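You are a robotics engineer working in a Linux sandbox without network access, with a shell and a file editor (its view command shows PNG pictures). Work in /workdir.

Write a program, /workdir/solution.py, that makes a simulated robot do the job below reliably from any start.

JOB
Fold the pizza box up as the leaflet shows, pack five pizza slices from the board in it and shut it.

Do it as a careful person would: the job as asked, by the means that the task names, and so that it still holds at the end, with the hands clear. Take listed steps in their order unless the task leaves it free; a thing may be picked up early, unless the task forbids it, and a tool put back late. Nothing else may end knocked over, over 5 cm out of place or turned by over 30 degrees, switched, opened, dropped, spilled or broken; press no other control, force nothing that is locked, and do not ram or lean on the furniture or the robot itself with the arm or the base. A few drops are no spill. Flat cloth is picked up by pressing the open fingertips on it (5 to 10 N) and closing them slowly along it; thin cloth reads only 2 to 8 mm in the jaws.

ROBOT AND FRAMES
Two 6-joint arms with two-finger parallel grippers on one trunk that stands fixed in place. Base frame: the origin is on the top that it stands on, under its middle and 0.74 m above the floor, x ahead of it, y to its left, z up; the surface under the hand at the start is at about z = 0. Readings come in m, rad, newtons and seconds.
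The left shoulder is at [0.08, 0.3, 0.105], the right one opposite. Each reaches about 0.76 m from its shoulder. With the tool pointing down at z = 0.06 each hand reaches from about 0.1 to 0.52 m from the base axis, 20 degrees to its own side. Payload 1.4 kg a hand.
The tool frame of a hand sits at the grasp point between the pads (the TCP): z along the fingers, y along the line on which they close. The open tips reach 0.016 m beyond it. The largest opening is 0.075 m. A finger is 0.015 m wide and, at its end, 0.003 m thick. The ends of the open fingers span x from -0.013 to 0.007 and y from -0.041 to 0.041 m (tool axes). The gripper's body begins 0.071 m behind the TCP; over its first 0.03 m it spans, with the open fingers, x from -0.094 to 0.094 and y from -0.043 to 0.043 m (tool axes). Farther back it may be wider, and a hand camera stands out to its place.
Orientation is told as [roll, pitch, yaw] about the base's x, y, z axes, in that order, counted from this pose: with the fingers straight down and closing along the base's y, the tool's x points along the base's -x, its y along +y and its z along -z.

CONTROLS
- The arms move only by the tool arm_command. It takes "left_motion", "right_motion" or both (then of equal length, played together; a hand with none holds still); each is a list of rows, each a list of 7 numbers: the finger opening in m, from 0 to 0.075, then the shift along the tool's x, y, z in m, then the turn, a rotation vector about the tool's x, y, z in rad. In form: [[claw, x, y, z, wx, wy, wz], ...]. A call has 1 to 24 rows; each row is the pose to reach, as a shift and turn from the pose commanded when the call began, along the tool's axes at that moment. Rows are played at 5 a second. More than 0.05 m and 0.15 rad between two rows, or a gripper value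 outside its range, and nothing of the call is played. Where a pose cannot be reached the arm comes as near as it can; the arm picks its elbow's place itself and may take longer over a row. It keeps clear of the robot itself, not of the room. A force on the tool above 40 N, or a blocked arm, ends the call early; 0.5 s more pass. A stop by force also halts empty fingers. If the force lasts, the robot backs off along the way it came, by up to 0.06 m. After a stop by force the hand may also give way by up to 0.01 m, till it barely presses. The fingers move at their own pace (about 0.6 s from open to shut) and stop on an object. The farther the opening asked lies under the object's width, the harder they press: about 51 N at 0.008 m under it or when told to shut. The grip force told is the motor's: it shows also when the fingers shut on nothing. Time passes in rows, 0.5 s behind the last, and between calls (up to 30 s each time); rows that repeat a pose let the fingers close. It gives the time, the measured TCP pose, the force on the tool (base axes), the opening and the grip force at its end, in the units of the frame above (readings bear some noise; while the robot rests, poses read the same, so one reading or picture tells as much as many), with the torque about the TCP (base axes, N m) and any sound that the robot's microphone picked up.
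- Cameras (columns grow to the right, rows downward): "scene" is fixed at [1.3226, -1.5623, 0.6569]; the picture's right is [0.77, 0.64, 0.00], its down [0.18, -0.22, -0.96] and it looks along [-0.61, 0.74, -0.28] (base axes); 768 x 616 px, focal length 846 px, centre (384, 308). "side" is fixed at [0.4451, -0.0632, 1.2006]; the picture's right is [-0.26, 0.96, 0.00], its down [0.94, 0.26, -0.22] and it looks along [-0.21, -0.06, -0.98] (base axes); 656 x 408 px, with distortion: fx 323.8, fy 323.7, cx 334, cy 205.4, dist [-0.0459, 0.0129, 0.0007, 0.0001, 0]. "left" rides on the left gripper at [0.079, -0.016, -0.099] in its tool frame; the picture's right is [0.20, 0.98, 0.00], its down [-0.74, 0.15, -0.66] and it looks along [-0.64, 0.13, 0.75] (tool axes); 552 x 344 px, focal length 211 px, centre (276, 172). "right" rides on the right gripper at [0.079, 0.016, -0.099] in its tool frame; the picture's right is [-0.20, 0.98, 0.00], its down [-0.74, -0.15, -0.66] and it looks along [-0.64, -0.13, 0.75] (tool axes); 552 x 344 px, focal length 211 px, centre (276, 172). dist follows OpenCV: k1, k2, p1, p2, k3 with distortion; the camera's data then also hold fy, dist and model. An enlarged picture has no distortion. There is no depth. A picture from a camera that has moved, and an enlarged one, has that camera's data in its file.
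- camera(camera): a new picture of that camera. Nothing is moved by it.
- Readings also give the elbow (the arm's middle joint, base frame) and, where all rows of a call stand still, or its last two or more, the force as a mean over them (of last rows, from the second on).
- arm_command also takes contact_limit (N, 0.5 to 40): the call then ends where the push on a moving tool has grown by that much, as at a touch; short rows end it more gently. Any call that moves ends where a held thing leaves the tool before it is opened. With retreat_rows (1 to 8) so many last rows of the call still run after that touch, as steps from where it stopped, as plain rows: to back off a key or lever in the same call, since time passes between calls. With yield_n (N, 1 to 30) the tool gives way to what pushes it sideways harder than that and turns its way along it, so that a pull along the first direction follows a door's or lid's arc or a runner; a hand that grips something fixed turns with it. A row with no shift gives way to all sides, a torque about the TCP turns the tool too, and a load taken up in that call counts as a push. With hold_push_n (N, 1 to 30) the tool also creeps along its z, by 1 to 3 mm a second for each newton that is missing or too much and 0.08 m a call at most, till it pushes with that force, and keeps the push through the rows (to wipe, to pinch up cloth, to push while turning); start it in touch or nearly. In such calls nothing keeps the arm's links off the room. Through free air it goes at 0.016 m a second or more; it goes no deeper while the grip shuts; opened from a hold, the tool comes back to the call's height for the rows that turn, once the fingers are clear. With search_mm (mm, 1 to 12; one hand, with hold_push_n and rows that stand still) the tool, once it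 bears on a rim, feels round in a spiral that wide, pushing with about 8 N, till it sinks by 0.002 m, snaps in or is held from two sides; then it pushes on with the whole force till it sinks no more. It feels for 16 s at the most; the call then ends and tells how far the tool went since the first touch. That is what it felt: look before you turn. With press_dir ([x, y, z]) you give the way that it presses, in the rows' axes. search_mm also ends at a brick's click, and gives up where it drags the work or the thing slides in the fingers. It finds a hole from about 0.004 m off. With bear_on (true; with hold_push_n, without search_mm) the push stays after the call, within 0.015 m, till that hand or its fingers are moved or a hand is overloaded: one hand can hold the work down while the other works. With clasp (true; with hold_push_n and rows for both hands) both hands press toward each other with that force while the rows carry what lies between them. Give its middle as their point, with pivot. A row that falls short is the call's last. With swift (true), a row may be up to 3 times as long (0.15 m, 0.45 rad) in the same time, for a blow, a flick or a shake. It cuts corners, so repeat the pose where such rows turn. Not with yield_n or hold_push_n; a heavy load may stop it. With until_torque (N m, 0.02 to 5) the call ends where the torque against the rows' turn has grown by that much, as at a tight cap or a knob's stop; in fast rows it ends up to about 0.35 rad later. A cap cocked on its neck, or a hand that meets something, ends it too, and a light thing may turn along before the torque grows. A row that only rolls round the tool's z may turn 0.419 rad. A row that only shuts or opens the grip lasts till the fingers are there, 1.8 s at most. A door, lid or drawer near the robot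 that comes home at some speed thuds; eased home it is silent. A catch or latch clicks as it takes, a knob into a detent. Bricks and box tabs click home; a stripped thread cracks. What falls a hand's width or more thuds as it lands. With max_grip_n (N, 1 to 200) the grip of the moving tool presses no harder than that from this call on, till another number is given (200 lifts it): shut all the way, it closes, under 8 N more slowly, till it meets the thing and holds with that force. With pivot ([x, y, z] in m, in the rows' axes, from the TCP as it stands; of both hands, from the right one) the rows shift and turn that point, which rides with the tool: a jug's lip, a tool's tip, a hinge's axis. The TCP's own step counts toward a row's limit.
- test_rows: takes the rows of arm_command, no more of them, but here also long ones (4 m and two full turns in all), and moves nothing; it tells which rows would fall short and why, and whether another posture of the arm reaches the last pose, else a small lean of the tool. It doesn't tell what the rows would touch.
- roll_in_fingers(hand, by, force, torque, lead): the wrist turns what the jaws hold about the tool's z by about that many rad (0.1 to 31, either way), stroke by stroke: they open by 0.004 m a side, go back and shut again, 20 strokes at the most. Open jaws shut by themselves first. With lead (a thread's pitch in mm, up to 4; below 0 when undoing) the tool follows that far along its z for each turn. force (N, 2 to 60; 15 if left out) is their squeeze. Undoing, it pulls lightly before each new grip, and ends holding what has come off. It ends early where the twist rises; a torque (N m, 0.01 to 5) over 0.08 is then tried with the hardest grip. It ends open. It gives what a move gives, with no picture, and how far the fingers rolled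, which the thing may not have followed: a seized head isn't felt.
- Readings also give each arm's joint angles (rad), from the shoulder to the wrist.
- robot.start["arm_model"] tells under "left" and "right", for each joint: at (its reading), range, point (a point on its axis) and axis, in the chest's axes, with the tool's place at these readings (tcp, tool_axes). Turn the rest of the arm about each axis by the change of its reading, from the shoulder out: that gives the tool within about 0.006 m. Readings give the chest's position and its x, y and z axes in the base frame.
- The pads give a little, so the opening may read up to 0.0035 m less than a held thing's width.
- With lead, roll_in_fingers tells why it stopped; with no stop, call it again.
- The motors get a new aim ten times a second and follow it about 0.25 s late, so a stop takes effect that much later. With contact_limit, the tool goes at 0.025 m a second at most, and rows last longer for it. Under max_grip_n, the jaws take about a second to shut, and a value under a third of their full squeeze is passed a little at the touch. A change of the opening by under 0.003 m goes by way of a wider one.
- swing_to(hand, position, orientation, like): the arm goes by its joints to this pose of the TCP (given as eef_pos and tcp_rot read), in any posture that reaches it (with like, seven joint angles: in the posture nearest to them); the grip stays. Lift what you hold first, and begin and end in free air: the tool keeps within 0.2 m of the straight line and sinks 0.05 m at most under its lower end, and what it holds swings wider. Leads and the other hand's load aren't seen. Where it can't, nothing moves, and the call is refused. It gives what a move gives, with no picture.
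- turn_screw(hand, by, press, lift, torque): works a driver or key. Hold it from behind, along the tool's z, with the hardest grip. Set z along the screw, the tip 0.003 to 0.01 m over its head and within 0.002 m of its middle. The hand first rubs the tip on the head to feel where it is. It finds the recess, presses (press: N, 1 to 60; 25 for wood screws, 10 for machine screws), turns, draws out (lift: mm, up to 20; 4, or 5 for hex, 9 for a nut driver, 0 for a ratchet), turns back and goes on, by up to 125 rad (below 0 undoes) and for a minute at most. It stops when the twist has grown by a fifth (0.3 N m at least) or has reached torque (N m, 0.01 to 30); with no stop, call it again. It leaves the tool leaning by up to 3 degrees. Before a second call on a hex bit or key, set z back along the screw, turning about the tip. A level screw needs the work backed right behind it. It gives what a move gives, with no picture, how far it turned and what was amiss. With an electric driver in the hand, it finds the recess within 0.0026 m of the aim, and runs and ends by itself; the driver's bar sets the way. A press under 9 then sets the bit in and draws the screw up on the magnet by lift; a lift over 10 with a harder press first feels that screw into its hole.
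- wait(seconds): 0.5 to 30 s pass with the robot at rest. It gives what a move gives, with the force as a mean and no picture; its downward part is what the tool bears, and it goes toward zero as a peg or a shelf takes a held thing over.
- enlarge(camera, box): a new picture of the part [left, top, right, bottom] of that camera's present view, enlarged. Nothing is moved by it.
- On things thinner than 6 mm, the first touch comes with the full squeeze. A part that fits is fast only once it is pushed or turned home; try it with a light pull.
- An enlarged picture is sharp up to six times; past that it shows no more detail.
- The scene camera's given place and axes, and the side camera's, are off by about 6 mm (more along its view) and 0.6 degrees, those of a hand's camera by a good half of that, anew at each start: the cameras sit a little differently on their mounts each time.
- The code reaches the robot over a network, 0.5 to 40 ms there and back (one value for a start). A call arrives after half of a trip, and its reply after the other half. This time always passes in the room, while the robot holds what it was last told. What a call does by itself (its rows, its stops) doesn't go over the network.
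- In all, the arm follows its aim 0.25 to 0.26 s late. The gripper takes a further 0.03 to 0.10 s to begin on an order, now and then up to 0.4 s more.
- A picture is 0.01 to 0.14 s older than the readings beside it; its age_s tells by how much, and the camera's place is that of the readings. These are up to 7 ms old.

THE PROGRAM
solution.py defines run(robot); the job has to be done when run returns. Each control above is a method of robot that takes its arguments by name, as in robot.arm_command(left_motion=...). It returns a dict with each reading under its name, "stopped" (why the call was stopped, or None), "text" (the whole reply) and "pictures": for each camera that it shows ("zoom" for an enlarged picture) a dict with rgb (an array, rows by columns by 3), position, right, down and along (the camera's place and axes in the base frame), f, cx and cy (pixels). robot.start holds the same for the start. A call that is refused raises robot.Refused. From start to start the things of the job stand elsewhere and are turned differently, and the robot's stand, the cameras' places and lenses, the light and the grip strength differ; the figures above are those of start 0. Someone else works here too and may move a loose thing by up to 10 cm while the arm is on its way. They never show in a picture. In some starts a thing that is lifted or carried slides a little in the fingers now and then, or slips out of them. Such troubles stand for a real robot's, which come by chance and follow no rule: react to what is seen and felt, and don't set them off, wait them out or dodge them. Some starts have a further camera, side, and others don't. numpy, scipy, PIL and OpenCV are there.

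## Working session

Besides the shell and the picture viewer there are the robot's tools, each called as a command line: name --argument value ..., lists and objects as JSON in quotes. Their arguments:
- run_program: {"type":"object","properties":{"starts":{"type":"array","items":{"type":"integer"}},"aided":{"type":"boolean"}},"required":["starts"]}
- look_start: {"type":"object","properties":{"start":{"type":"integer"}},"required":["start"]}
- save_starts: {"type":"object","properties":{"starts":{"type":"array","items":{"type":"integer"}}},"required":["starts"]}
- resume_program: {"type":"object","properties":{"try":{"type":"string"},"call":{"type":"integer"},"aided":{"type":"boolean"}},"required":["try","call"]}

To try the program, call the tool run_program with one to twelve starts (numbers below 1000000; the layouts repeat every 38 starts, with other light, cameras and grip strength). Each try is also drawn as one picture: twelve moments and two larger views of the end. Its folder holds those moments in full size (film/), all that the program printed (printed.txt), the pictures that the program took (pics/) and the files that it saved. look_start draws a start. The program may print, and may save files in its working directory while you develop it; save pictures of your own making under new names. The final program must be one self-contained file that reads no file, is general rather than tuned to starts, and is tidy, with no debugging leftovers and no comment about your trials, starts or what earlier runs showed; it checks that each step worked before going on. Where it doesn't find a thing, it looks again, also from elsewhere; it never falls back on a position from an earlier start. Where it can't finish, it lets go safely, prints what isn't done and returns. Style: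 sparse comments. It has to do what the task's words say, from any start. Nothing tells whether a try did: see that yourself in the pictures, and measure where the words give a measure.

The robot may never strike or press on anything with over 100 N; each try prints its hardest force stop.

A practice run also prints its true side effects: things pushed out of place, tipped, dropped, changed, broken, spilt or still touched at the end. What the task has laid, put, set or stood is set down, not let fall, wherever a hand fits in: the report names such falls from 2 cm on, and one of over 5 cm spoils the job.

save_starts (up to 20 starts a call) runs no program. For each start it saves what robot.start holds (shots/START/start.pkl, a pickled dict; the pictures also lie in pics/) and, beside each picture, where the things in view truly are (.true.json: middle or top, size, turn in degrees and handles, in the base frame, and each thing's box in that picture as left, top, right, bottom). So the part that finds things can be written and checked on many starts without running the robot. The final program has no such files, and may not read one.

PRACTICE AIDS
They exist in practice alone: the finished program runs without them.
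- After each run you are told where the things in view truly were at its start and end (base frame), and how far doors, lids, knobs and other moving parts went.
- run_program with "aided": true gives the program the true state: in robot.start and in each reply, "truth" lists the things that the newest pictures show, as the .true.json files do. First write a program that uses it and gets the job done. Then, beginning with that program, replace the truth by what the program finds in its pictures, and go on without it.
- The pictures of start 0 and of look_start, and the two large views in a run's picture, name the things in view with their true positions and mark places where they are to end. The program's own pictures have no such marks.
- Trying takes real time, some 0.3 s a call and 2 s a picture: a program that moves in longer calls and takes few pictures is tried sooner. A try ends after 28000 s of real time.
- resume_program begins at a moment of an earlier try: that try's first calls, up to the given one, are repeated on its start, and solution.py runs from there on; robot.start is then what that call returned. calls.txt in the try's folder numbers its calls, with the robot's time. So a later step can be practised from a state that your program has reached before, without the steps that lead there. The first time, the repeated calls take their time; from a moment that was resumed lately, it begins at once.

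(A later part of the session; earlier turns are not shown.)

View /workdir/pics/m.png

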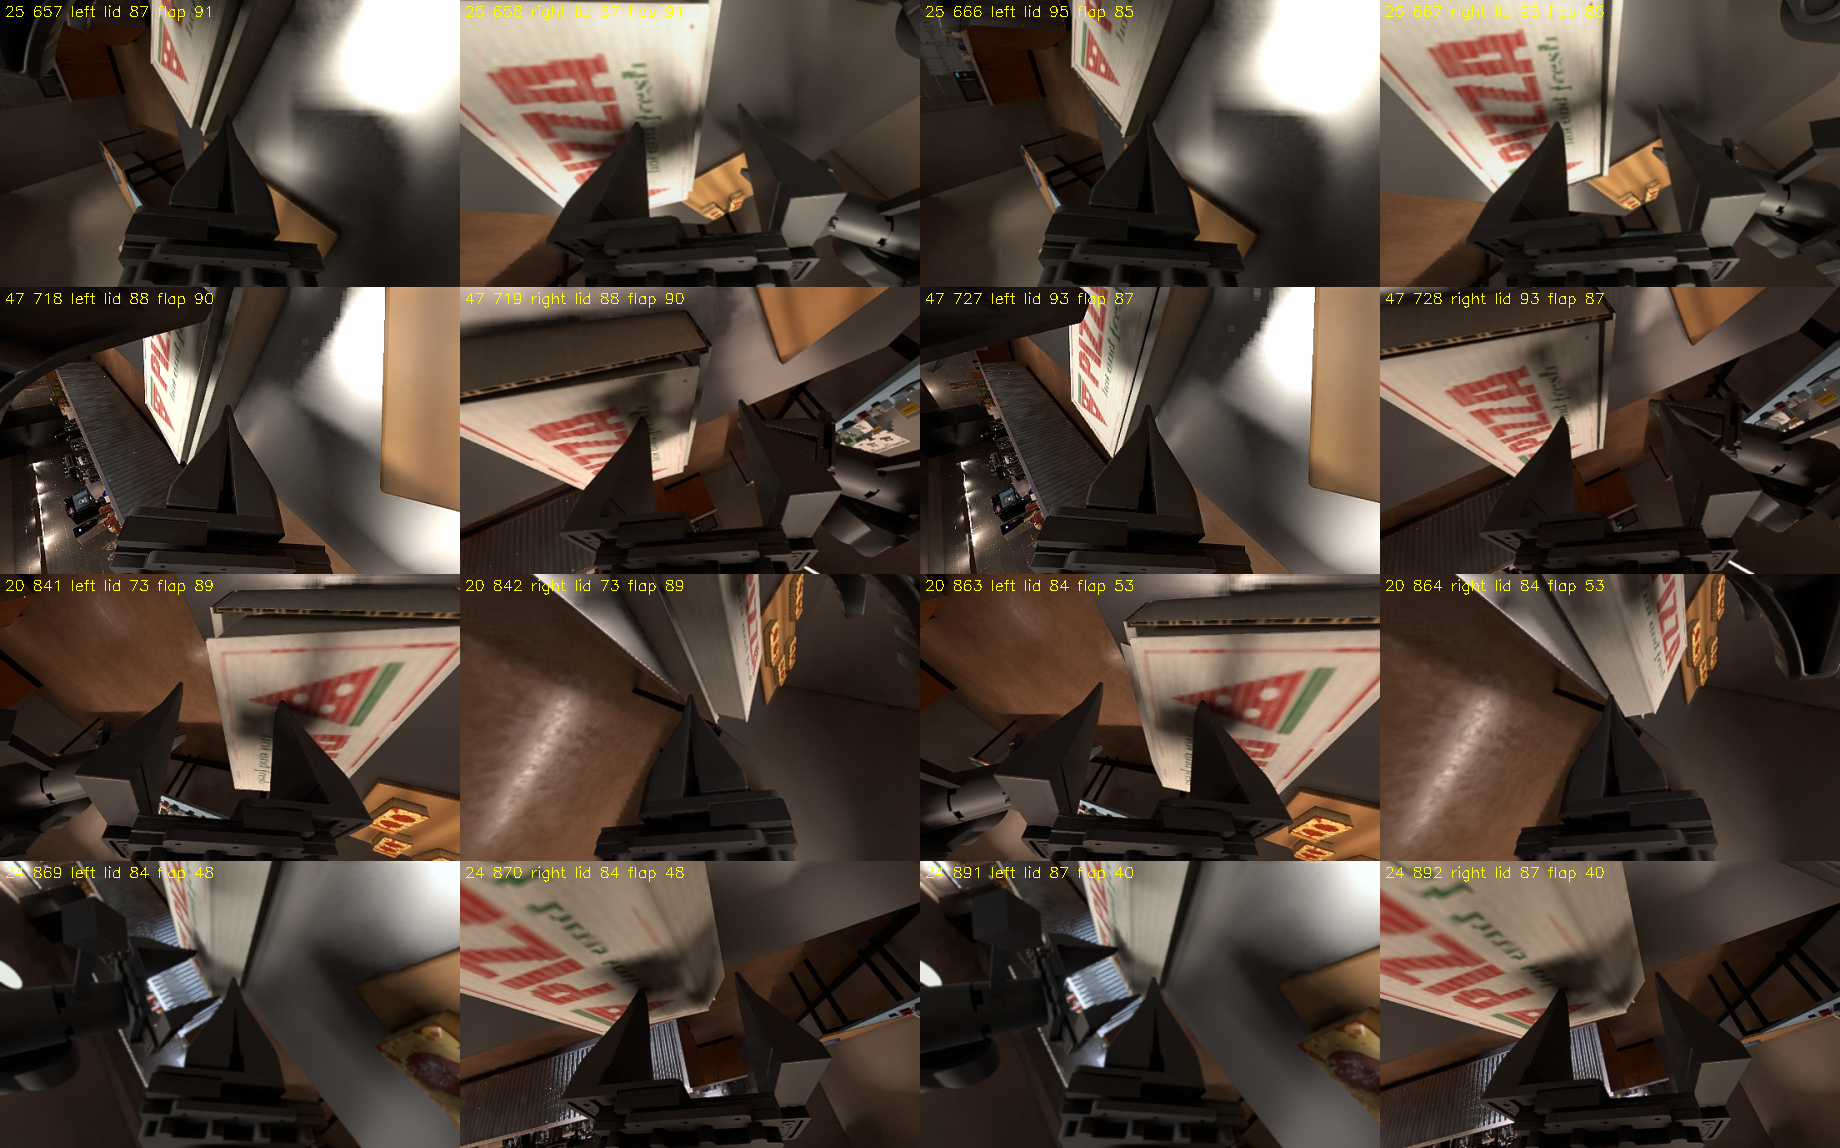

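```bash
cd /workdir && grep -h sees_shut runs/04[6-9]*/log.txt | cut -c1-70 | sort | uniq | head -40; sed -n '/^def best_of/,$p' src/sight.py; cat src/space.py | sed -n 1,60p; cat fake.py | head -80; cat fk.sh
```

```text
   sees_shut False [0, 0] lid 48 true [19, 58, -8] err 5,-2,14
   sees_shut False [0, 0] lid 48 true [20, 56, -5] err -31,-1,-26
   sees_shut False [0, 0] lid 48 true [36, 15, 78] err -29,-14,29
   sees_shut False [0, 0] lid 48 true [36, 56, -2] err 11,-6,-20
   sees_shut False [0, 0] lid 48 true [41, 56, 7] err -30,-12,-18
   sees_shut False [0, 0] lid 48 true [50, 56, 7] err -26,-8,-17
   sees_shut False [0, 0] lid 48 true [50, 57, -11] err 18,-47,12
   sees_shut False [0, 0] lid 48 true [50, 58, 7] err -23,-1,-21
   sees_shut False [0, 0] lid 48 true [51, 56, -10] err 11,-45,10
   sees_shut False [0, 0] lid 48 true [52, 58, -6] err -51,3,0
   sees_shut False [0, 0] lid 48 true [64, 57, -7] err -24,-30,-31
   sees_shut False [0, 0] lid 48 true [70, 57, -14] err 37,-57,11
   sees_shut False [0, 0] lid 48 true [78, 59, -6] err -27,-42,-26
   sees_shut False [0, 0] lid 67 true [17, 76, 26] err -0,2,-3
   sees_shut False [0, 0] lid 67 true [17, 78, -14] err -13,10,-6
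   sees_shut False [0, 0] lid 67 true [17, 78, -9] err -11,9,-5
   sees_shut False [0, 0] lid 67 true [20, 75, -1] err -1,7,5
   sees_shut False [0, 0] lid 67 true [36, 74, -3] err 11,-8,-19
   sees_shut False [0, 0] lid 67 true [36, 74, -3] err 11,-9,-19
   sees_shut False [0, 0] lid 67 true [36, 74, 24] err 7,-5,-17
   sees_shut False [0, 11] lid 48 true [46, 26, 73] err -30,-29,-17
   sees_shut False [0, 40] lid 48 true [50, 78, -20] err -5,0,0
   sees_shut False [0, 48] lid 48 true [52, 59, -6] err -50,4,0
   sees_shut False [0, 93] lid 48 true [39, 32, 69] err 3,0,7
   sees_shut False [105, 187] lid 49 true [37, 56, -2] err -10,3,0
   sees_shut False [108, 8] lid 76 true [16, 76, -6] err -12,6,-0
   sees_shut False [112, 14] lid 76 true [16, 76, -6] err -12,5,-0
   sees_shut False [122, 18] lid 78 true [15, 76, -7] err 5,2,0
   sees_shut False [123, 39] lid 52 true [16, 55, -5] err -10,1,-0
   sees_shut False [133, 0] lid 78 true [15, 77, -7] err 6,2,0
   sees_shut False [136, 135] lid 54 true [15, 56, -4] err 4,7,-1
   sees_shut False [138, 0] lid 76 true [20, 75, -1] err -1,-1,-0
   sees_shut False [165, 90] lid 78 true [21, 76, -11] err 11,-3,0
   sees_shut False [166, 177] lid 55 true [21, 56, -9] err 9,-2,0
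   sees_shut False [170, 59] lid 56 true [15, 56, 0] err 9,3,-1
   sees_shut False [171, 57] lid 78 true [39, 76, 31] err -2,-4,0
   sees_shut False [174, 179] lid 56 true [46, 56, -5] err 6,-3,0
   sees_shut False [185, 119] lid 54 true [20, 56, -2] err -0,-1,-0
   sees_shut False [187, 50] lid 73 true [19, 76, 29] err -5,0,0
   sees_shut False [192, 0] lid 76 true [15, 76, 25] err 6,2,-0
def best_of(world, views, attempts):
    """Tries each of these: a shift of the box, how far it may be off, and the panels to go by. Keeps the best fit."""
    before, results = world.state(views), []
    for move, shift, known in attempts:
        world.x[:3] += move
        world.loosen(shift, 4 * shift)
        results.append((*settle(world, views, known), world.state(views)))
        world.restore(before)
    good, merit, state = max(results, key=lambda r: r[1])
    if good:
        world.restore(state)
    return good, merit


ROUND_ABOUT = [vec(0.07 * math.cos(a), 0.07 * math.sin(a), 0) for a in np.radians(np.arange(0, 360, 60))] + [0.3 * Z, -0.3 * Z]


def study(world, views, likely, doubtful, wide=False):
    """Finds the box in the views and reads the doubtful folds, given sets of likely angles.
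    Gives how sure each chain of folds is, or None if the box wasn't found."""
    chains = [names for names in CHAINS if set(names) & set(doubtful)]
    known = [name for name in NAMES if name not in branch(*sum(chains, ()))]
    good, merit = best_of(world, views, [(0, 0.008, known)])
    if merit < 80 or len(good) < len(views):
        good, merit = best_of(world, views, [(0, 0.008 * (not good), known), (0, 0.008, NAMES), (0, 0.025, known)])
    for moves, choices in (([0], (NAMES, lying(world.folds()))), (ROUND_ABOUT * wide, (known,)), (ROUND_ABOUT * wide, (NAMES,))):
        if moves and not good:
            good = best_of(world, views, [(move, 0.03, panels) for move in moves for panels in choices])[0]
    if not good:
        return None
    odds, sure = dict(zip(NAMES, world.agreement(good, known))), {}
    todo = [names for names in CHAINS if names in chains or sum(odds[name] for name in names) < -12]
    for k, names in enumerate(todo):
        if names[0] in LOCKED and locked(world.folds()) and not (names == CHAINS[0] and names in chains):
            continue
        cases, before = fold_cases(names), world.state()
        off = np.min([np.abs(np.cumsum(cases - [folds[name] for name in names], 1)).max(1) for folds in likely], 0)
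        unread = branch(*sum((later for later in todo[k + 1:] if later in chains), ()))
        sure[names] = world.read(good, names, cases, -np.minimum(off / 0.2, 5), [name for name in NAMES if name not in unread])
        world.scores[names] = world.last
        if names not in chains and sure[names] < 0.9:
            world.restore(before)
        if locked(world.folds()):
            world.latch()
    if todo:
        world.fit(good)
    return sure


# The gripper as balls (x, y, z, radius in tool axes): one closed finger, and the body.
FINGER_BALLS = np.array([(x, y, z, r) for xs, y, z, r in [
    ((1,), 1.5, 12, 4), ((2, -12), 3, 2, 5), ((2, -11, -24), 4, -10, 5.5), ((0, -18, -37), 7, -24, 8), ((-3, -28, -55), 10, -38, 11),
    ((-5, -42, -80), 12, -50, 12)] for x in xs]) / 1000
BODY_BALLS = np.array([(x, y, -65, 12) for x in (-83, -57, -31, -4) for y in (-36, -12, 12, 36)]
                      + [(-53, 0, z, 44) for z in (-110, -150, -190)] + [(x, 0, -110, 27) for x in (10, 42, 74)]) / 1000
FINGERS = 2 * len(FINGER_BALLS)
HAND_BALLS = np.vstack([FINGER_BALLS, FINGER_BALLS * (1, -1, 1, 1), BODY_BALLS])
SPREAD = np.outer(np.sign(HAND_BALLS[:, 1]) * (np.arange(len(HAND_BALLS)) < FINGERS), (0, 0.5, 0, 0))


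def carried(Ts, balls):
    centres = apply(Ts, balls[..., :3])
    return np.concatenate([centres, np.broadcast_to(balls[..., 3:], centres.shape[:-1] + (1,))], -1)


def string_of_balls(capsules, counts, extra=0.0):
    return np.concatenate([np.concatenate([a + (b - a) * s, np.full(a.shape[:-1] + (1,), r + extra)], -1)[..., None, :]
                           for (a, b, r), n in zip(capsules, counts) for s in np.linspace(0, 1, n)], -2)


def hand_balls(Ts, jaw):
    return carried(Ts, HAND_BALLS + np.asarray(jaw)[..., None, None] * SPREAD)


def arm_balls(chain, qs, jaw):
    """Fingers, gripper body and arm, for a stack of postures."""
    arm = string_of_balls(arm_capsules(chain, qs)[2:], (6, 2, 5, 2, 2), 0.006)
    return np.concatenate([hand_balls(chain.forward(qs), jaw), arm[..., 1:, :]], -2)


class Space:
    """Things to keep clear of: slabs (frame, low corner, high corner) and balls."""

    def __init__(self, slabs=(), balls=None):
        self.slabs = list(slabs)
        balls = np.zeros((0, 4)) if balls is None else balls.reshape(-1, 4)
        self.trees = [(r, spatial.cKDTree(balls[balls[:, 3] == r, :3])) for r in np.unique(balls[:, 3])]

    def clearance(self, balls):
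        """The free distance around each ball."""
        centre = balls[..., :3]
        free = np.ones(centre.shape[:-1])
        for T, low, high in self.slabs:
            p = (centre - T[:3, 3]) @ T[:3, :3]
            free = np.minimum(free, np.linalg.norm(np.maximum(np.maximum(low - p, p - high), 0), axis=-1))
        for r, tree in self.trees:
            free = np.minimum(free, tree.query(centre, distance_upper_bound=r + 0.12)[0] - r)
        return free - balls[..., 3]


TABLE_SLAB = (np.eye(4), vec(-2, -2, -1), vec(2, 2, 0))
POST_BALLS = string_of_balls(POST, (2, 16), 0.003)


def card_slabs(box, folds, without=()):
    return [(box @ T, vec(*PANELS[name]['outline'].min(0), 0), vec(*PANELS[name]['outline'].max(0), THICK))
            for name, T in panel_frames(folds).items() if name not in without]
"""Kinematic stand-in for the robot, to test the planning."""
import pickle, sys, json, glob, time
for f in 'geom kin card body world space rig ops site plan jobs sight packer'.split():
    exec(compile(open(f'/workdir/src/{f}.py').read(), f'src/{f}.py', 'exec'))
np.set_printoptions(suppress=True, precision=1, linewidth=200)
def things(n):
    T = {}; sl = {}
    for f in glob.glob(f'/workdir/shots/{n}/pics/*.true.json'):
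        for t in json.load(open(f))['things']:
            T[t['name']] = t
            if t['name'] == 'pizza slice': sl[tuple(t['centre'])] = t
    return T, list(sl.values())
class Fake:
    class Refused(Exception): pass
    def __init__(self, n):
        self.start = pickle.load(open(f'/workdir/shots/{n}/start.pkl', 'rb'))
        self.chain = {h: Chain(self.start, h) for h in HANDS}
        self.T = {h: read_pose(self.start, h) for h in HANDS}
        self.w = {h: 0.075 for h in HANDS}
        self.t = 0
    def reply(self):
        r = dict(stopped=None, text='heard: click, click', time=self.t)
        for h in HANDS:
            r[h + '_eef_pos'] = self.T[h][:3, 3]; r[h + '_tcp_rot'] = Rotation.from_matrix(self.T[h][:3, :3] @ DOWN).as_euler('xyz')
            r[h + '_joint angles'] = np.insert(self.chain[h].joints([self.T[h]])[0][0], 2, 0)
            r[h + '_width'] = self.w[h]; r[h + '_force'] = np.zeros(3); r[h + '_gripper_force'] = 4 * (self.w[h] == SNUG)
        return r
    def arm_command(self, **a):
        for h in HANDS:
            if h + '_motion' in a:
                row = a[h + '_motion'][-1]
                self.T[h] = self.T[h] @ pose(row[1:4], turn(row[4:], 1.0)); self.w[h] = max(row[0], 0.042 if a.get('max_grip_n') == 5.5 else 0.003)
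                self.t += 0.5 + 0.2 * len(a[h + '_motion'])
        return self.reply()
    def swing_to(self, hand, position, orientation, like):
        self.T[hand] = pose(position, Rotation.from_euler('xyz', orientation).as_matrix() @ DOWN)
        return self.reply()
class Sim(Packer):
    def feel(self, hand, step, spot, height, stay=0):
        self.move(hand, step); return 0.0
    def check_box(self, hand): return self.world.box()
    def check_slice(self, hand, piece): return piece
    def check_packed(self, hand): self.packed += 1
    def sees_shut(self, o):
        self.world.bend(SHUT, 0); return True
    def find_pizza(self):
        if not self.site.slices: raise Stuck('no pizza')
    def look(self, hand, likely, doubtful):
        if len(likely) > 1:
            for name, a in (likely[0] if self.failed else likely[2]).items():
                if self.job.name[0] == 'crack' and name == self.job.name[1] and not self.failed: a = likely[1][name]
                self.world.assume(self.world.index(name), a, 0)
    def bring_nearer(self, piece):
        t = time.process_time(); self.save('a')
        try: spot = super().bring_nearer(piece)
        except Snag as e:
            print('SNAG', e); raise
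        self.site.slices.append(spot); print('nearer', (piece[:2, 3] * 1e3).round(), (spot[:2, 3] * 1e3).round(), f'cpu {time.process_time() - t:.1f}')
    def save(self, tag):
        pickle.dump((self.world.x, self.site.slices, self.robot.T, self.robot.w, self.holding, self.packed), open(f'/workdir/fail{self.n}{tag}.pkl', 'wb'))
    def perform(self, *a):
        try: super().perform(*a)
        except Snag as e:
            self.failed = True; print('SNAG', e, end=' '); raise
    def attempt(self, job, hand, way, *a):
        self.job, self.failed, t = job, False, time.process_time(); self.save('a')
        super().attempt(job, hand, way, *a)
        print(f'{job.name[0]} {job.name[1]} {hand[0]} cost {way.cost:.1f} t={self.now["time"]:.0f} cpu {time.process_time() - t:.1f}', flush=True)
        if self.failed: __import__('shutil').copy(f'/workdir/fail{self.n}a.pkl', f'/workdir/fail{self.n}.pkl')
    def relocate(self, jobs, ready, shun):
        t = time.process_time(); self.save('a')
        try: h = super().relocate(jobs, ready, shun)
        except Snag as e:
            print('SNAG', e, [j.name for j in ready], flush=True); __import__('shutil').copy(f'/workdir/fail{self.n}a.pkl', f'/workdir/fail{self.n}.pkl')
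            if isinstance(e, NoPlace) and not shun and ready[0].name in self.cramped: raise Stuck(f'no place {ready[0].name}')
            raise
        print(f'#{h[0]}', *(self.world.x[:3] * [1e3, 1e3, 57.3]).round().astype(int), f'cpu {time.process_time() - t:.1f}', flush=True)
def setup(n):
    T, sl = things(n)
    g = Sim(Fake(n)); g.n = n
#!/bin/bash
for n in "$@"; do OMP_NUM_THREADS=1 timeout 900 python3 fake.py $n > f$n.txt 2>&1; done
```

```bash
cd /workdir && wc -l src/*.py && cat src/ops.py
```

```text
    31 src/body.py
   112 src/card.py
    10 src/dbg.py
   239 src/dev.py
    19 src/e17.py
     6 src/e18.py
    11 src/e19.py
    30 src/e20.py
    63 src/e21.py
    47 src/e22.py
    85 src/geom.py
   108 src/jobs.py
    96 src/kin.py
   406 src/ops.py
   322 src/packer.py
   523 src/plan.py
   160 src/rig.py
   252 src/sight.py
    37 src/site.py
   106 src/space.py
   404 src/world.py
  3067 total


# The ways to work the card, all in the box's frame. Angles are in degrees here.
WIDTH = {'side': 0.0492, 'wing': 0.0411, 'flap': 0.0413, 'inner': 0.0537}
PLACES = {'side': (0, -0.04, 0.04), 'wing': (-0.215, -0.235, -0.195), 'flap': (0, -0.04, 0.04, -0.08, 0.08),
          'inner': (0, -0.035, 0.035, -0.07, 0.07)}


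def kind(name):
    return name.rstrip('+-')


def sign(name):
    return -1 if name[-1] == '-' else 1


def frames_at(angles):
    return panel_frames({name: rad(a) for name, a in angles.items()})


def span(a, b, step):
    return np.linspace(a, b, 2 + int(abs(b - a) / step))


def toward(angle):
    return vec(math.cos(rad(angle)), 0, math.sin(rad(angle)))


def behind(edge, spot, normal):
    """Where a fingertip has to be to bear on a panel at the spot, or with its pad on the panel's edge."""
    return spot - max(0, (spot - edge) @ normal) * normal


class Move:
    """Steps played in one go, which leave these angles. With feel, a touch-down. With aside, the other hand's fingertips go to
    these places (x, z). With pinches, card has to be in the jaws at the end."""

    def __init__(self, *steps, feel=None, aside=(), pinches=False, leaves=None, **options):
        self.steps, self.feel, self.aside, self.pinches, self.leaves, self.options = steps, feel, aside, pinches, leaves or {}, options


class Until:
    """Runs of moves, played one after another till the robot passes the test. A stop by force only ends its run."""

    def __init__(self, test, *runs):
        self.test, self.runs = test, runs
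        self.steps = [step for move in runs[0] for step in move.steps]


def yields(limit):
    return lambda rig, hand: rig.now[hand + '_force'][2] < limit


class Way:
    """One way to do a job: its moves, what speaks against it, the spots that need the table under them, and the card's sweep."""

    def __init__(self, *moves, cost=0.0, ground=(), sweep=(), hands=HANDS, pitch=None):
        self.hands, self.pitch = hands, pitch
        self.moves, self.cost, self.ground, self.sweep = moves, cost, np.reshape(ground, (-1, 3)), np.reshape(sweep, (-1, 4))
        self.steps = [s for m in moves for s in m.steps]
        self.Ts = np.array([s.T for s in self.steps])
        self.spans = np.array([s.span for s in self.steps])


def outline_balls(angles, names, radius):
    frames = frames_at(angles)
    points = [apply(frames[n], np.insert(MARK_XY[MARK_PANEL == NAMES.index(n)][::4], 2, 0, 1)) for n in names]
    return np.insert(np.vstack(points), 3, radius, 1)


@functools.cache
def panel_sweep(name):
    names = [n + name[-1] for n in ('ear', 'heel')] if kind(name) == 'side' else [name]
    return np.vstack([outline_balls({name: a}, names, 0.002) for a in (30, 60, 100, 140)])


class Crease:
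    """A place on a crease that lies on the table, with one fingertip inside of it and one outside."""

    def __init__(self, name, s, flip):
        panel = PANELS['rim' if name == 'inner' else name]
        self.along, self.out = panel['axis'], np.cross(Z, panel['axis'])
        self.point = panel['point'] * (1, 1, 0) + s * np.abs(self.along)
        self.width, self.flip = WIDTH[kind(name)], flip

    def step(self, inside, roll, width, jaw=None, press=0, lift=0.0, push=0):
        anchor = self.point - inside * self.out + (THICK + lift) * Z
        R = turn(self.along, rad(roll)) @ axes(-Z, self.flip * self.out)
        return Step(tip_pose(anchor, R, -self.flip * width / 2), width if jaw is None else jaw, -press * Z - push * self.out, anchor, width)

    def across(self, inside, roll, bite):
        s = min(0.99, (inside * math.sin(rad(roll)) + bite) / self.width)
        return inside * math.cos(rad(roll)) + self.width * math.sqrt(1 - s * s)


def lever(name, s, flip, rest, dip, top=48):
    """One fingertip pins the card inside the crease; the other squeezes the panel's edge and rolls it up."""
    c = Crease(name, s, flip)
    bite = c.width * math.sin(rad(max(0, rest)))
    inside = min(0.028, 0.07 - c.width * math.cos(rad(rest)))
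    first = np.interp(rest, (3, 12), (-dip, -0.5))
    press, grip = (OPT.get('press', 25), OPT.get('grip', 16)) if rest < 12 else (22, 13)

    def rolled(roll):
        r = max(0, roll)
        return c.step(inside, roll, c.across(inside, roll, bite), 0, press * np.interp(r, (4, 20, 48), (1, 0.72, 0.6)), 0.003 * math.sin(rad(r)), 6 - r / 10)

    last = c.across(inside, top, bite)
    return Way(Move(c.step(inside, first, OPEN, lift=0.02 + bite)),
               Move(c.step(inside, first, OPEN), feel=(0, -flip * OPEN / 2, TIP)),
               Move(c.step(inside, first, OPEN, press=press)),
               Move(rolled(first), rest=2, max_grip_n=grip),
               Move(*map(rolled, np.r_[np.arange(first, 9, OPT.get('rate', 3))[1:], np.linspace(9, top, OPT.get('late', 7))]), rest=1),
               Move(c.step(inside, top, last, OPEN, 3), c.step(inside, top - 10, OPEN, lift=0.004), c.step(inside, 15, OPEN, lift=0.01),
                    c.step(0.01, 0, OPEN, lift=0.06)),
               cost=abs(dip - 3.3) / 4, ground=[c.point - inside * c.out, c.point + c.width * c.out], sweep=panel_sweep(name))


def press_over(name, s, flip, rest, top, roll):
    """One fingertip pins the card; the other presses a raised panel nearly flat, so that it springs back to upright."""
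    c = Crease(name, s, flip)
    inside = min(c.width - 0.006, 0.067 - c.width * math.cos(rad(rest)))
    most = min(top, roll + deg(math.acos((OPT.get('spare', 0.0) - inside * math.cos(rad(roll))) / c.width)))
    bite = c.width * math.sin(rad(rest))
    first, last = c.across(inside, roll, bite), inside * math.sin(rad(most)) / math.sin(rad(most - roll)) + 0.001

    def at(r, width, press):
        return c.step(inside, r, width, press=press, lift=0.003 * math.sin(rad(r)))

    return Way(Move(c.step(inside, 0, OPEN, lift=0.02 + bite)),
               Move(c.step(inside, 0, OPEN), feel=(0, -flip * OPEN / 2, TIP)),
               Move(at(0, c.across(inside, 0, bite), 12), *[at(r, c.across(inside, r, bite), 18 - r / 8) for r in span(0, roll, 7)[1:]],
                    *[at(roll, w, 12) for w in span(first, last, 0.005)[1:]], max_grip_n=OPT.get('crush', 25), rest=OPT.get('linger', 24)),
               Move(*[at(roll * (1 - k), last + k * (0.066 - last), 6) for k in np.linspace(0, 1, 10)[1:]],
                    c.step(inside - 0.008, 0, OPEN, lift=0.005), c.step(inside - 0.008, 0, OPEN, lift=c.width + 0.012),
                    leaves={name: sprung(most - 14)}),
               cost=(top - most) / 20 + roll / 100, ground=[c.point - inside * c.out], sweep=panel_sweep(name))


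def flatten(name, s, flip, rest, top):
    """One fingertip pins the card beyond a raised panel's reach; the other lays the panel flat, so that it springs back to square."""
    c = Crease(name, s, flip)
    inside = min(c.width + 0.004, 0.068 - c.width * math.cos(rad(rest)))

    def outer(angle, share):
        return vec(inside, 0, -THICK / 2) + THICK / 2 * toward(angle - 90) + share * c.width * toward(angle)

    def at(angle, press, share=1.0):
        roll = share * min(deg(math.atan2(*outer(a, 0.7)[::-2])) for a in (angle, angle - 25))
        tip = outer(angle, 0) @ toward(angle - 90) / math.sin(rad(angle - roll))
        return c.step(inside, roll, max(tip, outer(angle, 1) @ toward(roll)), press=press, lift=0.003 * math.sin(rad(roll)))

    return Way(Move(c.step(inside, 0, OPEN, lift=0.015 + c.width)),
               Move(c.step(inside, 0, OPEN), feel=(0, -flip * OPEN / 2, TIP)),
               Move(*[at(rest, 14, k) for k in (0, 0.5)], *[at(a, np.interp(a, (120, 165), (14, 20))) for a in span(rest, top, 7)],
                    max_grip_n=30, rest=5),
               Move(*[at(a, 8) for a in span(top, 75, 15)[1:]], at(70, 4, 0.5), c.step(inside - 0.008, 0, OPEN, lift=0.005),
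                    c.step(inside - 0.008, 0, OPEN, lift=c.width + 0.012), leaves={name: sprung(top)}),
               ground=[c.point - inside * c.out], sweep=panel_sweep(name))


def sprung(angle):
    """Where a crease comes to rest after it was bent this far."""
    return 0.59 * (angle - 15)


def turn_ear(name, flip, lean, side, now, top):
    """Pinches an ear from above and turns it in past square, so that it springs back to square."""
    end, out = np.sign(PANELS[name]['point'][0]), sign(name)
    R = turn(Z, rad(lean)) @ axes(-out * Y, flip * Z)
    grip = tip_pose(vec(end * (0.1198 if R[0, 0] * end > 0 else 0.1108), out * 0.161, THICK / 2), R)

    def at(angle, jaw=0.0, lift=0.0, wall=np.clip(side, 78, 82)):
        T = frames_at({'side' + name[-1]: wall, name: angle})[name] @ grip
        return Step(shifted(T, -lift * T[:3, 2]), jaw, span=max(jaw, THICK))

    rest = max(now, 0.55 * top)
    return Way(Move(at(now, 0.04, 0.035, side)),
               Move(at(now, 0.04, 0, side), rest=1),
               Move(at(now, 0, 0, side), rest=4, max_grip_n=OPT.get('pinch', 40), pinches=True),
               Move(*map(at, span(now, top, 8)), rest=OPT.get('dwell', 6), leaves={name: top}),
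               Move(*map(at, span(top, rest, 8)[1:]), at(rest, 0.025), at(rest, 0.025), at(rest, 0.025, 0.04), leaves={name: rest}),
               cost=abs(lean) / 40)


FINGER_EDGE = np.vstack([np.linspace((x0, 0, 0), (x1, 0, -0.048), 25) for x0, x1 in ((0.0065, 0.007), (-0.004, -0.052))])


def tuck(name, flip, pitch, side, now, top):
    """The inner finger sweeps an ear round. Then the jaws squeeze it against its side wall, so that it springs back to square."""
    end, out = np.sign(PANELS[name]['point'][0]), sign(name)
    R = turn(Y, rad(pitch)) @ axes(-Z, flip * out * Y)
    edge = FINGER_EDGE @ R.T
    lead = (-end * edge[edge[:, 2] < 0.019, 0]).max()
    arm, wall, first = 0.03, 0.1265 + 0.042 * math.cos(rad(side)), min(now, 75) - 25

    def at(ahead, inner, outer, lift=0.0, push=0.0):
        tip = vec(end * (0.0758 + ahead + lead), out * inner, 0.028 + lift)
        return Step(tip_pose(tip, R, -flip * (outer - inner) / 2), outer - inner, -out * push * Y)

    def sweep(e, lift=0.0, hinge=None):
        radius = np.interp(e, (0, 60, 115), (0.044 - 0.6 * lead, 0.042, arm))
        hinge = hinge or np.interp(e, (first, first + 35, 115), (wall + 0.008, 0.131, 0.128))
        c, s = math.cos(rad(e)), math.sin(rad(e))
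        inner = hinge - radius * s
        outer = max(inner + 0.02, np.interp(e, (95, 125), (wall + 0.013, 0.134)))
        return at(radius * c + 0.0015 * s, inner, outer, lift, np.interp(e, (5, 25, 50, 75), (0, 2, 2, 0)) * (now < 20))

    jaw = THICK + arm * math.tan(rad(180 - top))
    squeeze = [at(-arm, 0.106 + k * (0.022 - jaw), 0.132 - 0.004 * k) for k in np.linspace(0, 1, 4)]
    return Way(Move(sweep(first, 0.036)),
               Move(sweep(first), *map(sweep, span(first, 125, 11)[1:]), squeeze[0], pace=0.015, rest=1, max_grip_n=OPT.get('nip', 15)),
               Move(*squeeze[1:], rest=7, leaves={name: top}),
               Move(at(-arm, 0.104, wall + 0.01), at(-arm, 0.1, wall + 0.014), *map(sweep, (100, 80)), sweep(62, 0, wall + 0.008),
                    sweep(62, 0.036, wall + 0.008), pace=0.018, leaves={name: sprung(top)}),
               cost=0.8 + abs(pitch) / 50 + 60 * (lead - 0.007))


def wall_spot(front, curl, reach, s):
    """A spot on the outside of the inner wall."""
    bend = min(0.85 * curl, 45 + curl / 4)
    return apply(frames_at({'front': front, 'rim': bend, 'inner': curl - bend})['inner'], (0.1348 + reach, s, 0))


def raise_front(s, flip, front, curl, tilt):
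    """The shut fingers scoop the inner wall's edge up and swing it on round the front wall's crease."""
    R = axes(toward(270 - tilt), flip * toward(-tilt))

    def step(tip, push=0, up=0):
        return Step(tip_pose(tip, R, -flip * 0.003), 0, -push * X + up * Z)

    def swung(by):
        crease = vec(0.079, s, 0)
        return crease + turn(-Y, rad(by)) @ (tips[-1] - crease)

    edge, most = wall_spot(front, curl, 0.047, s), OPT.get('swing', 38)
    start = vec(edge[0] + 0.014, s, max(0.006 * math.sin(rad(tilt)), edge[2] - 0.022))
    tips = np.array([wall_spot(front + k * (41 - front), curl + k * max(0, 35 - curl), 0.047, s) for k in np.linspace(0, 1, 9)]) - (0.003, 0, 0.02)
    tips[:, 2] = np.maximum(tips[:, 2], start[2] + 0.001)
    return Way(Move(step(start + 0.04 * toward(90 - tilt) + 0.02 * Z)),
               Move(step(start), feel=(0, flip * 0.003, TIP) if start[2] < 0.0031 else None),
               Move(step(start + 0.001 * Z), *[step(tip, 5, 4 - k / 2) for k, tip in enumerate(tips)], pace=0.01, rest=1),
               Move(*[step(swung(by), 5) for by in span(0, most, 6)[1:]], pace=0.01, rest=6),
               Move(*[step(swung(by), max(0, by / 8)) for by in span(most, -10, 12)[1:]], step(swung(-10) + 0.035 * X + 0.01 * Z),
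                    step(swung(-10) + 0.04 * X + 0.04 * Z), pace=0.02, leaves={'front': 35}),
               cost=(30 - tilt) / 30, ground=[vec(0.07, s, 0), start])


def lock_front(s, flip, front, curl, tilt, slant):
    """The leading fingertip pushes the front wall against the held side and rides the inner wall over and down.
    Then the jaws pinch both walls and work the tabs over the floor till they click."""
    def step(tip, tilt, width, push=0, press=0, jaw=None):
        R = turn(toward(-tilt), rad(slant)) @ axes(toward(270 - tilt), flip * toward(-tilt))
        return Step(tip_pose(tip, R, -flip * width / 2), width if jaw is None else jaw, -push * X - press * Z, tip, width)

    def spot(f, c, reach=None):
        root, tip = wall_spot(f, c, 0, s), wall_spot(f, c, reach or np.interp(c, (100, 135), (0.03, 0.04)), s)
        return root + (tip - root) * (min(1, (0.077 - root[2]) / (tip[2] - root[2])) if tip[2] > 0.077 else 1)

    def pushing(f, off=0.0):
        lean = np.interp(f, (60, 88), (tilt, 0))
        tip = behind(wall_spot(f, curl, 0.048, s), spot(f, curl, 0.03 - 0.012 * bent), toward(193 - lean)) + (0.003 + off) * toward(90 * bent)
        return step(tip, lean, wide, *((0, 0) if off else (np.interp(f, (front, 90), (1, 5)) + 3 * bent, 12 * bent)))

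    def folding(c, f=90):
        c = max(c, curl + 12 * bent)
        tip, lean = spot(f, c) + np.interp(c, (60, 90), (0.002, 0)) * X, np.interp(c, (110, 150), (0, -5))
        width = min(wide, np.interp(c, (80, 100, 130), (0.06, 0.02, 0)) + (vec(0.0805, s, 0.052) - tip) @ toward(-lean))
        push = np.interp(c, (60, 120), (5, 3)) * np.interp(f, (85, 90), (0, 1))
        return step(tip, lean, width, push, np.interp(c, (min(curl, 55), 60, 120, 160), (2, 10, 10, 4)))

    def astride(z):
        return step(home - 0.012 * X + z * Z, 0, 0.034)

    def pinch(lean=0, press=0):
        return step(home, lean, 0.01, 2, press, 0)

    def rock(press, grip):
        return [Move(*[pinch(lean, press) for lean in (0, -15, -15, 5, 5, -15, -15, 5, 5, 0)], rest=1, max_grip_n=grip)]

    nearly, home = front > 75 and curl > 150, spot(90, 180)
    wide, bent, curl = 0.056, np.interp(curl, (55, 90), (0, 1)), min(curl, 120)
    front = min(front - 12 * (1 - bent), 55 + 25 * bent)
    start = pushing(front, 0.022)
    sweep = [(*wall_spot(90, c, 0.05, v), 0.006) for c in range(0, 180, 15) for v in np.linspace(-0.12, 0.12, 17)]
    down = [folding(c) for c in span(100, 135, 6)[1:]]
    ease = [folding(76, 88), folding(76, 88), *[folding(c, 85) for c in (76, 84, 92, 92, 80, 80, 88, 96, 100, 100)]]
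    folds = [Move(astride(0.06)), Move(astride(0), rest=1)] if nearly else [
        Move(Step(shifted(start.T, 0.04 * Z), wide)),
        Move(start, rest=1),
        Move(*map(pushing, span(front, 90, 6)), pace=0.008, rest=2, max_grip_n=200),
        Move(*map(folding, span(min(curl + 5, 70), 75, 6)), pace=0.005, rest=1),
        Until(yields(18), [Move(*map(folding, (80, 84, 88, 92, 92, 80, 80, 88, 96, 96, 84, 84, 92, 96, 100)), pace=0.005, rest=2)],
              *[[Move(*ease, pace=0.008, rest=2)]] * 3),
        Until(yields(20), [Move(*down, rest=1)], *[[Move(*ease, *down, pace=0.012, rest=1)]] * 3),
        Move(*map(folding, span(135, 160, 7)[1:]), rest=1)]
    return Way(*folds,
               Until(lambda rig, hand: rig.clicks >= 2, [Move(pinch(-5), rest=5)],
                     rock(0, 200), rock(8, 14), rock(0, 30), rock(10, 8), rock(10, 200), rock(8, 14)),
               Move(pinch(), *map(astride, (0, 0, 0, 0.06)), max_grip_n=200),
               cost=(20 - tilt) / 30 + abs(s) * 5 + abs(abs(slant) - OPT.get('slant', 0)) / OPT.get('sl', 20), ground=[vec(0.07, s, 0)], sweep=sweep)


# Where each slice is lowered across the box, and where it is then slid to, up to its neighbour.
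BERTHS = [(-0.078, -0.086), (-0.022, -0.044), (0.02, -0.002), (0.064, 0.04), (0.091, 0.083)]
PITCHES = (0, 15, -15, 28, -28)
# Slices are soft, and break at about twice this squeeze (N).
SOFT_GRIP = 4.5


def slice_grip(pitch, flip):
    return tip_pose(vec(0, 0, 0.009), axes(-Z, flip * X) @ turn(Y, rad(pitch)))


def lay_slice(berth, pitch, flip, hands):
    """Slides a slice up to the last one with the fingertips just above that, and lets it settle."""
    def at(v, lift, jaw=0.0):
        return Step(pose((-0.003, v, THICK + lift), turn(Z, math.pi / 2)) @ slice_grip(pitch, flip), jaw, span=max(jaw, 0.038))

    (first, last), low = BERTHS[berth], 0.012 if berth else 0.001
    return Way(Move(at(first, 0.07)),
               Move(at(first, 0.028), rest=1),
               Move(at(first, low), at(first, low), at(last, low), pace=0.006, rest=2),
               Move(*[at(last, low, 0.048)] * 3, at(last, 0.04, 0.048), at(last, 0.07, 0.048), pace=0.015),
               cost=abs(pitch) / 40, ground=[vec(0, last, 0)], hands=hands, pitch=pitch)


def lid_angles(total, rest=(0, 0)):
    """How the back wall's crease and the lid's share a turn, from where they rest."""
    lid = max(total - 89, rest[1] + 12 * np.clip((total - sum(rest)) / (101 - rest[0]), 0, 1) ** 2)
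    return {'back': total - lid, 'lid': lid}


@functools.cache
def lid_sweep(top):
    return np.vstack([outline_balls({**lid_angles(total), 'flap': 65, 'wing+': 88, 'wing-': 88}, ('lid', 'flap', 'wing+', 'wing-'), 0.002)
                      for total in span(12, top, 8)])


def raise_lid(wing, flip, first, top, pitches):
    """Pinches a wing lightly, so that it can turn in the fingers, and raises the back wall and the lid by it."""
    def at(total, jaw=0, back=0.0):
        pin = apply(frames_at({**lid_angles(total), wing: 93})[wing], (-0.213, sign(wing) * 0.15, THICK / 2))
        up = toward(90 - np.interp(total, (0, top), pitches))
        return Step(tip_pose(pin + (back - 0.009) * up, axes(-up + 0.05 * sign(wing) * Y, flip * Y)), jaw)

    rest = max(first, 0.5 * (top - 25))
    return Way(Move(at(first, 0.04, 0.04)),
               Move(at(first, 0.04), rest=1),
               Move(at(first), rest=4, max_grip_n=15, pinches=True),
               Move(*map(at, span(first, top, 6)[1:]), rest=6, leaves=lid_angles(top)),
               Move(*map(at, span(top, rest, 8)[1:]), at(rest, 0.036), at(rest, 0.036), at(rest, 0.036, 0.05), leaves={'back': rest, 'lid': 0}),
               cost=(95 - top) / 25 + abs(pitches[0]) / 100, sweep=lid_sweep(top))


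# The fingertips that keep the box from sliding while the lid is swung over, and their way round the flap and behind the wall (x, z).
STOP = (0.0845, 0.03)
STEER = [(0.105, 0.035), (0.108, 0.089), (0.088, 0.074), (0.074, 0.068), (0.061, 0.066), (0.061, 0.06), (0.06, 0.054), (0.06, 0.048)]
AWAY = [(0.066, 0.06), (0.078, 0.072), (0.115, 0.085)]
AJAR, SHUT = {'back': 84, 'lid': 67}, {'back': 88, 'lid': 93, 'flap': 93}


def shut_lid(s, flip, rest, flap, tilts, lean):
    """The rear finger swings the lid over; the other hand steers the flap in behind the front wall."""
    def lid_spot(total, reach):
        return apply(frames_at(lid_angles(total, rest))['lid'], (-0.1282 - reach, s, 0))

    def pushing(total, force=2, off=0.0):
        tilt = np.interp(total, (40, 100, 150), tilts)
        R = turn(X, -flip * rad(lean)) @ turn(Y, -rad(tilt)) @ axes(-Z, flip * X)
        # The flap's tip must stay short of the front finger, or the lid wedges between the jaws.
        most = (0.061 - 0.041 * toward(180 - total - flap) @ toward(tilt)) / max(0.1, toward(180 - total) @ toward(tilt))
        reach = max(0.1495 - most, np.interp(total - rest[1], (60, 92, 160), (0.123, 0.088, 0.112)))
        rear = behind(lid_spot(total, 0.1495), lid_spot(total, reach), toward(tilt))
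        rear -= np.interp(total, (0, 60), (0.012, 0)) * Z
        rear += max(0, 0.004 - rear[2]) * Z + off * toward(np.interp(total, (90, 150), (180, 110)))
        return Step(tip_pose(rear, R, -flip * OPEN / 2), OPEN, force * toward(90 - total), rear)

    def steer(off, again=True):
        path = [np.add(spot, off) for spot in STEER]
        moves = [Move(aside=AWAY, pace=0.012), Move(pushing(155, 3), pushing(162, 3), pace=0.008, rest=1)] * again
        moves.append(Move(aside=path[again:5], pace=0.008, rest=1))
        for total, spot in zip((164.5, 167, 169), path[5:]):
            moves += [Move(pushing(total, 3), pace=0.004), Move(aside=[spot], pace=0.004)]
        return moves + [Move(pushing(174, 5), pace=0.004, rest=2)]

    def close(*offs, again=True):
        return [Until(yields(13), steer(offs[0], again), *map(steer, offs[1:])),
                Move(aside=AWAY, pace=0.012),
                Move(pushing(180, 12), pace=0.004, rest=15),
                Move(pushing(180, 0), pushing(175, 0), pace=0.003),
                Move(pushing(159, 0), pace=0.008, rest=3)]

    first, rest = min(sum(rest), 150), np.minimum(rest, (60, 55))
    near = pushing(first, 0, 0.022)
    free = min(Space(card_slabs(np.eye(4), {**{n: rad(a) for n, a in lid_angles(t, rest).items()}, 'flap': rad(flap)}))
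               .clearance(hand_balls(pushing(t).T, OPEN)[FINGERS:]).min() for t in span(max(first, 60), 160, 15))
    return Way(Move(Step(shifted(near.T, -0.05 * near.T[:3, 2]), OPEN)),
               Move(near, rest=1),
               Move(*map(pushing, span(first, max(first, 120), 6)), pace=0.018, leaves=lid_angles(120)),
               Move(*[pushing(t, 3) for t in span(max(first, 120), 162, 5)[1:]], pace=0.01, rest=2, leaves=AJAR),
               Until(lambda rig, hand: rig.sees_shut({**AJAR, 'flap': flap}),
                     close((0, 0), (0, 0.005), (-0.004, -0.002), again=False), close((-0.003, 0), (0.003, 0.003)), close((0.003, 0), (0, 0))),
               Move(pushing(159, 0, 0.03)),
               cost=abs(lean) / 40 + abs(s) * 5 + (25 - tilts[1]) / 40 + (100 * max(0, 0.015 - free) if free > 0.004 else np.inf),
               sweep=lid_sweep(160))
```

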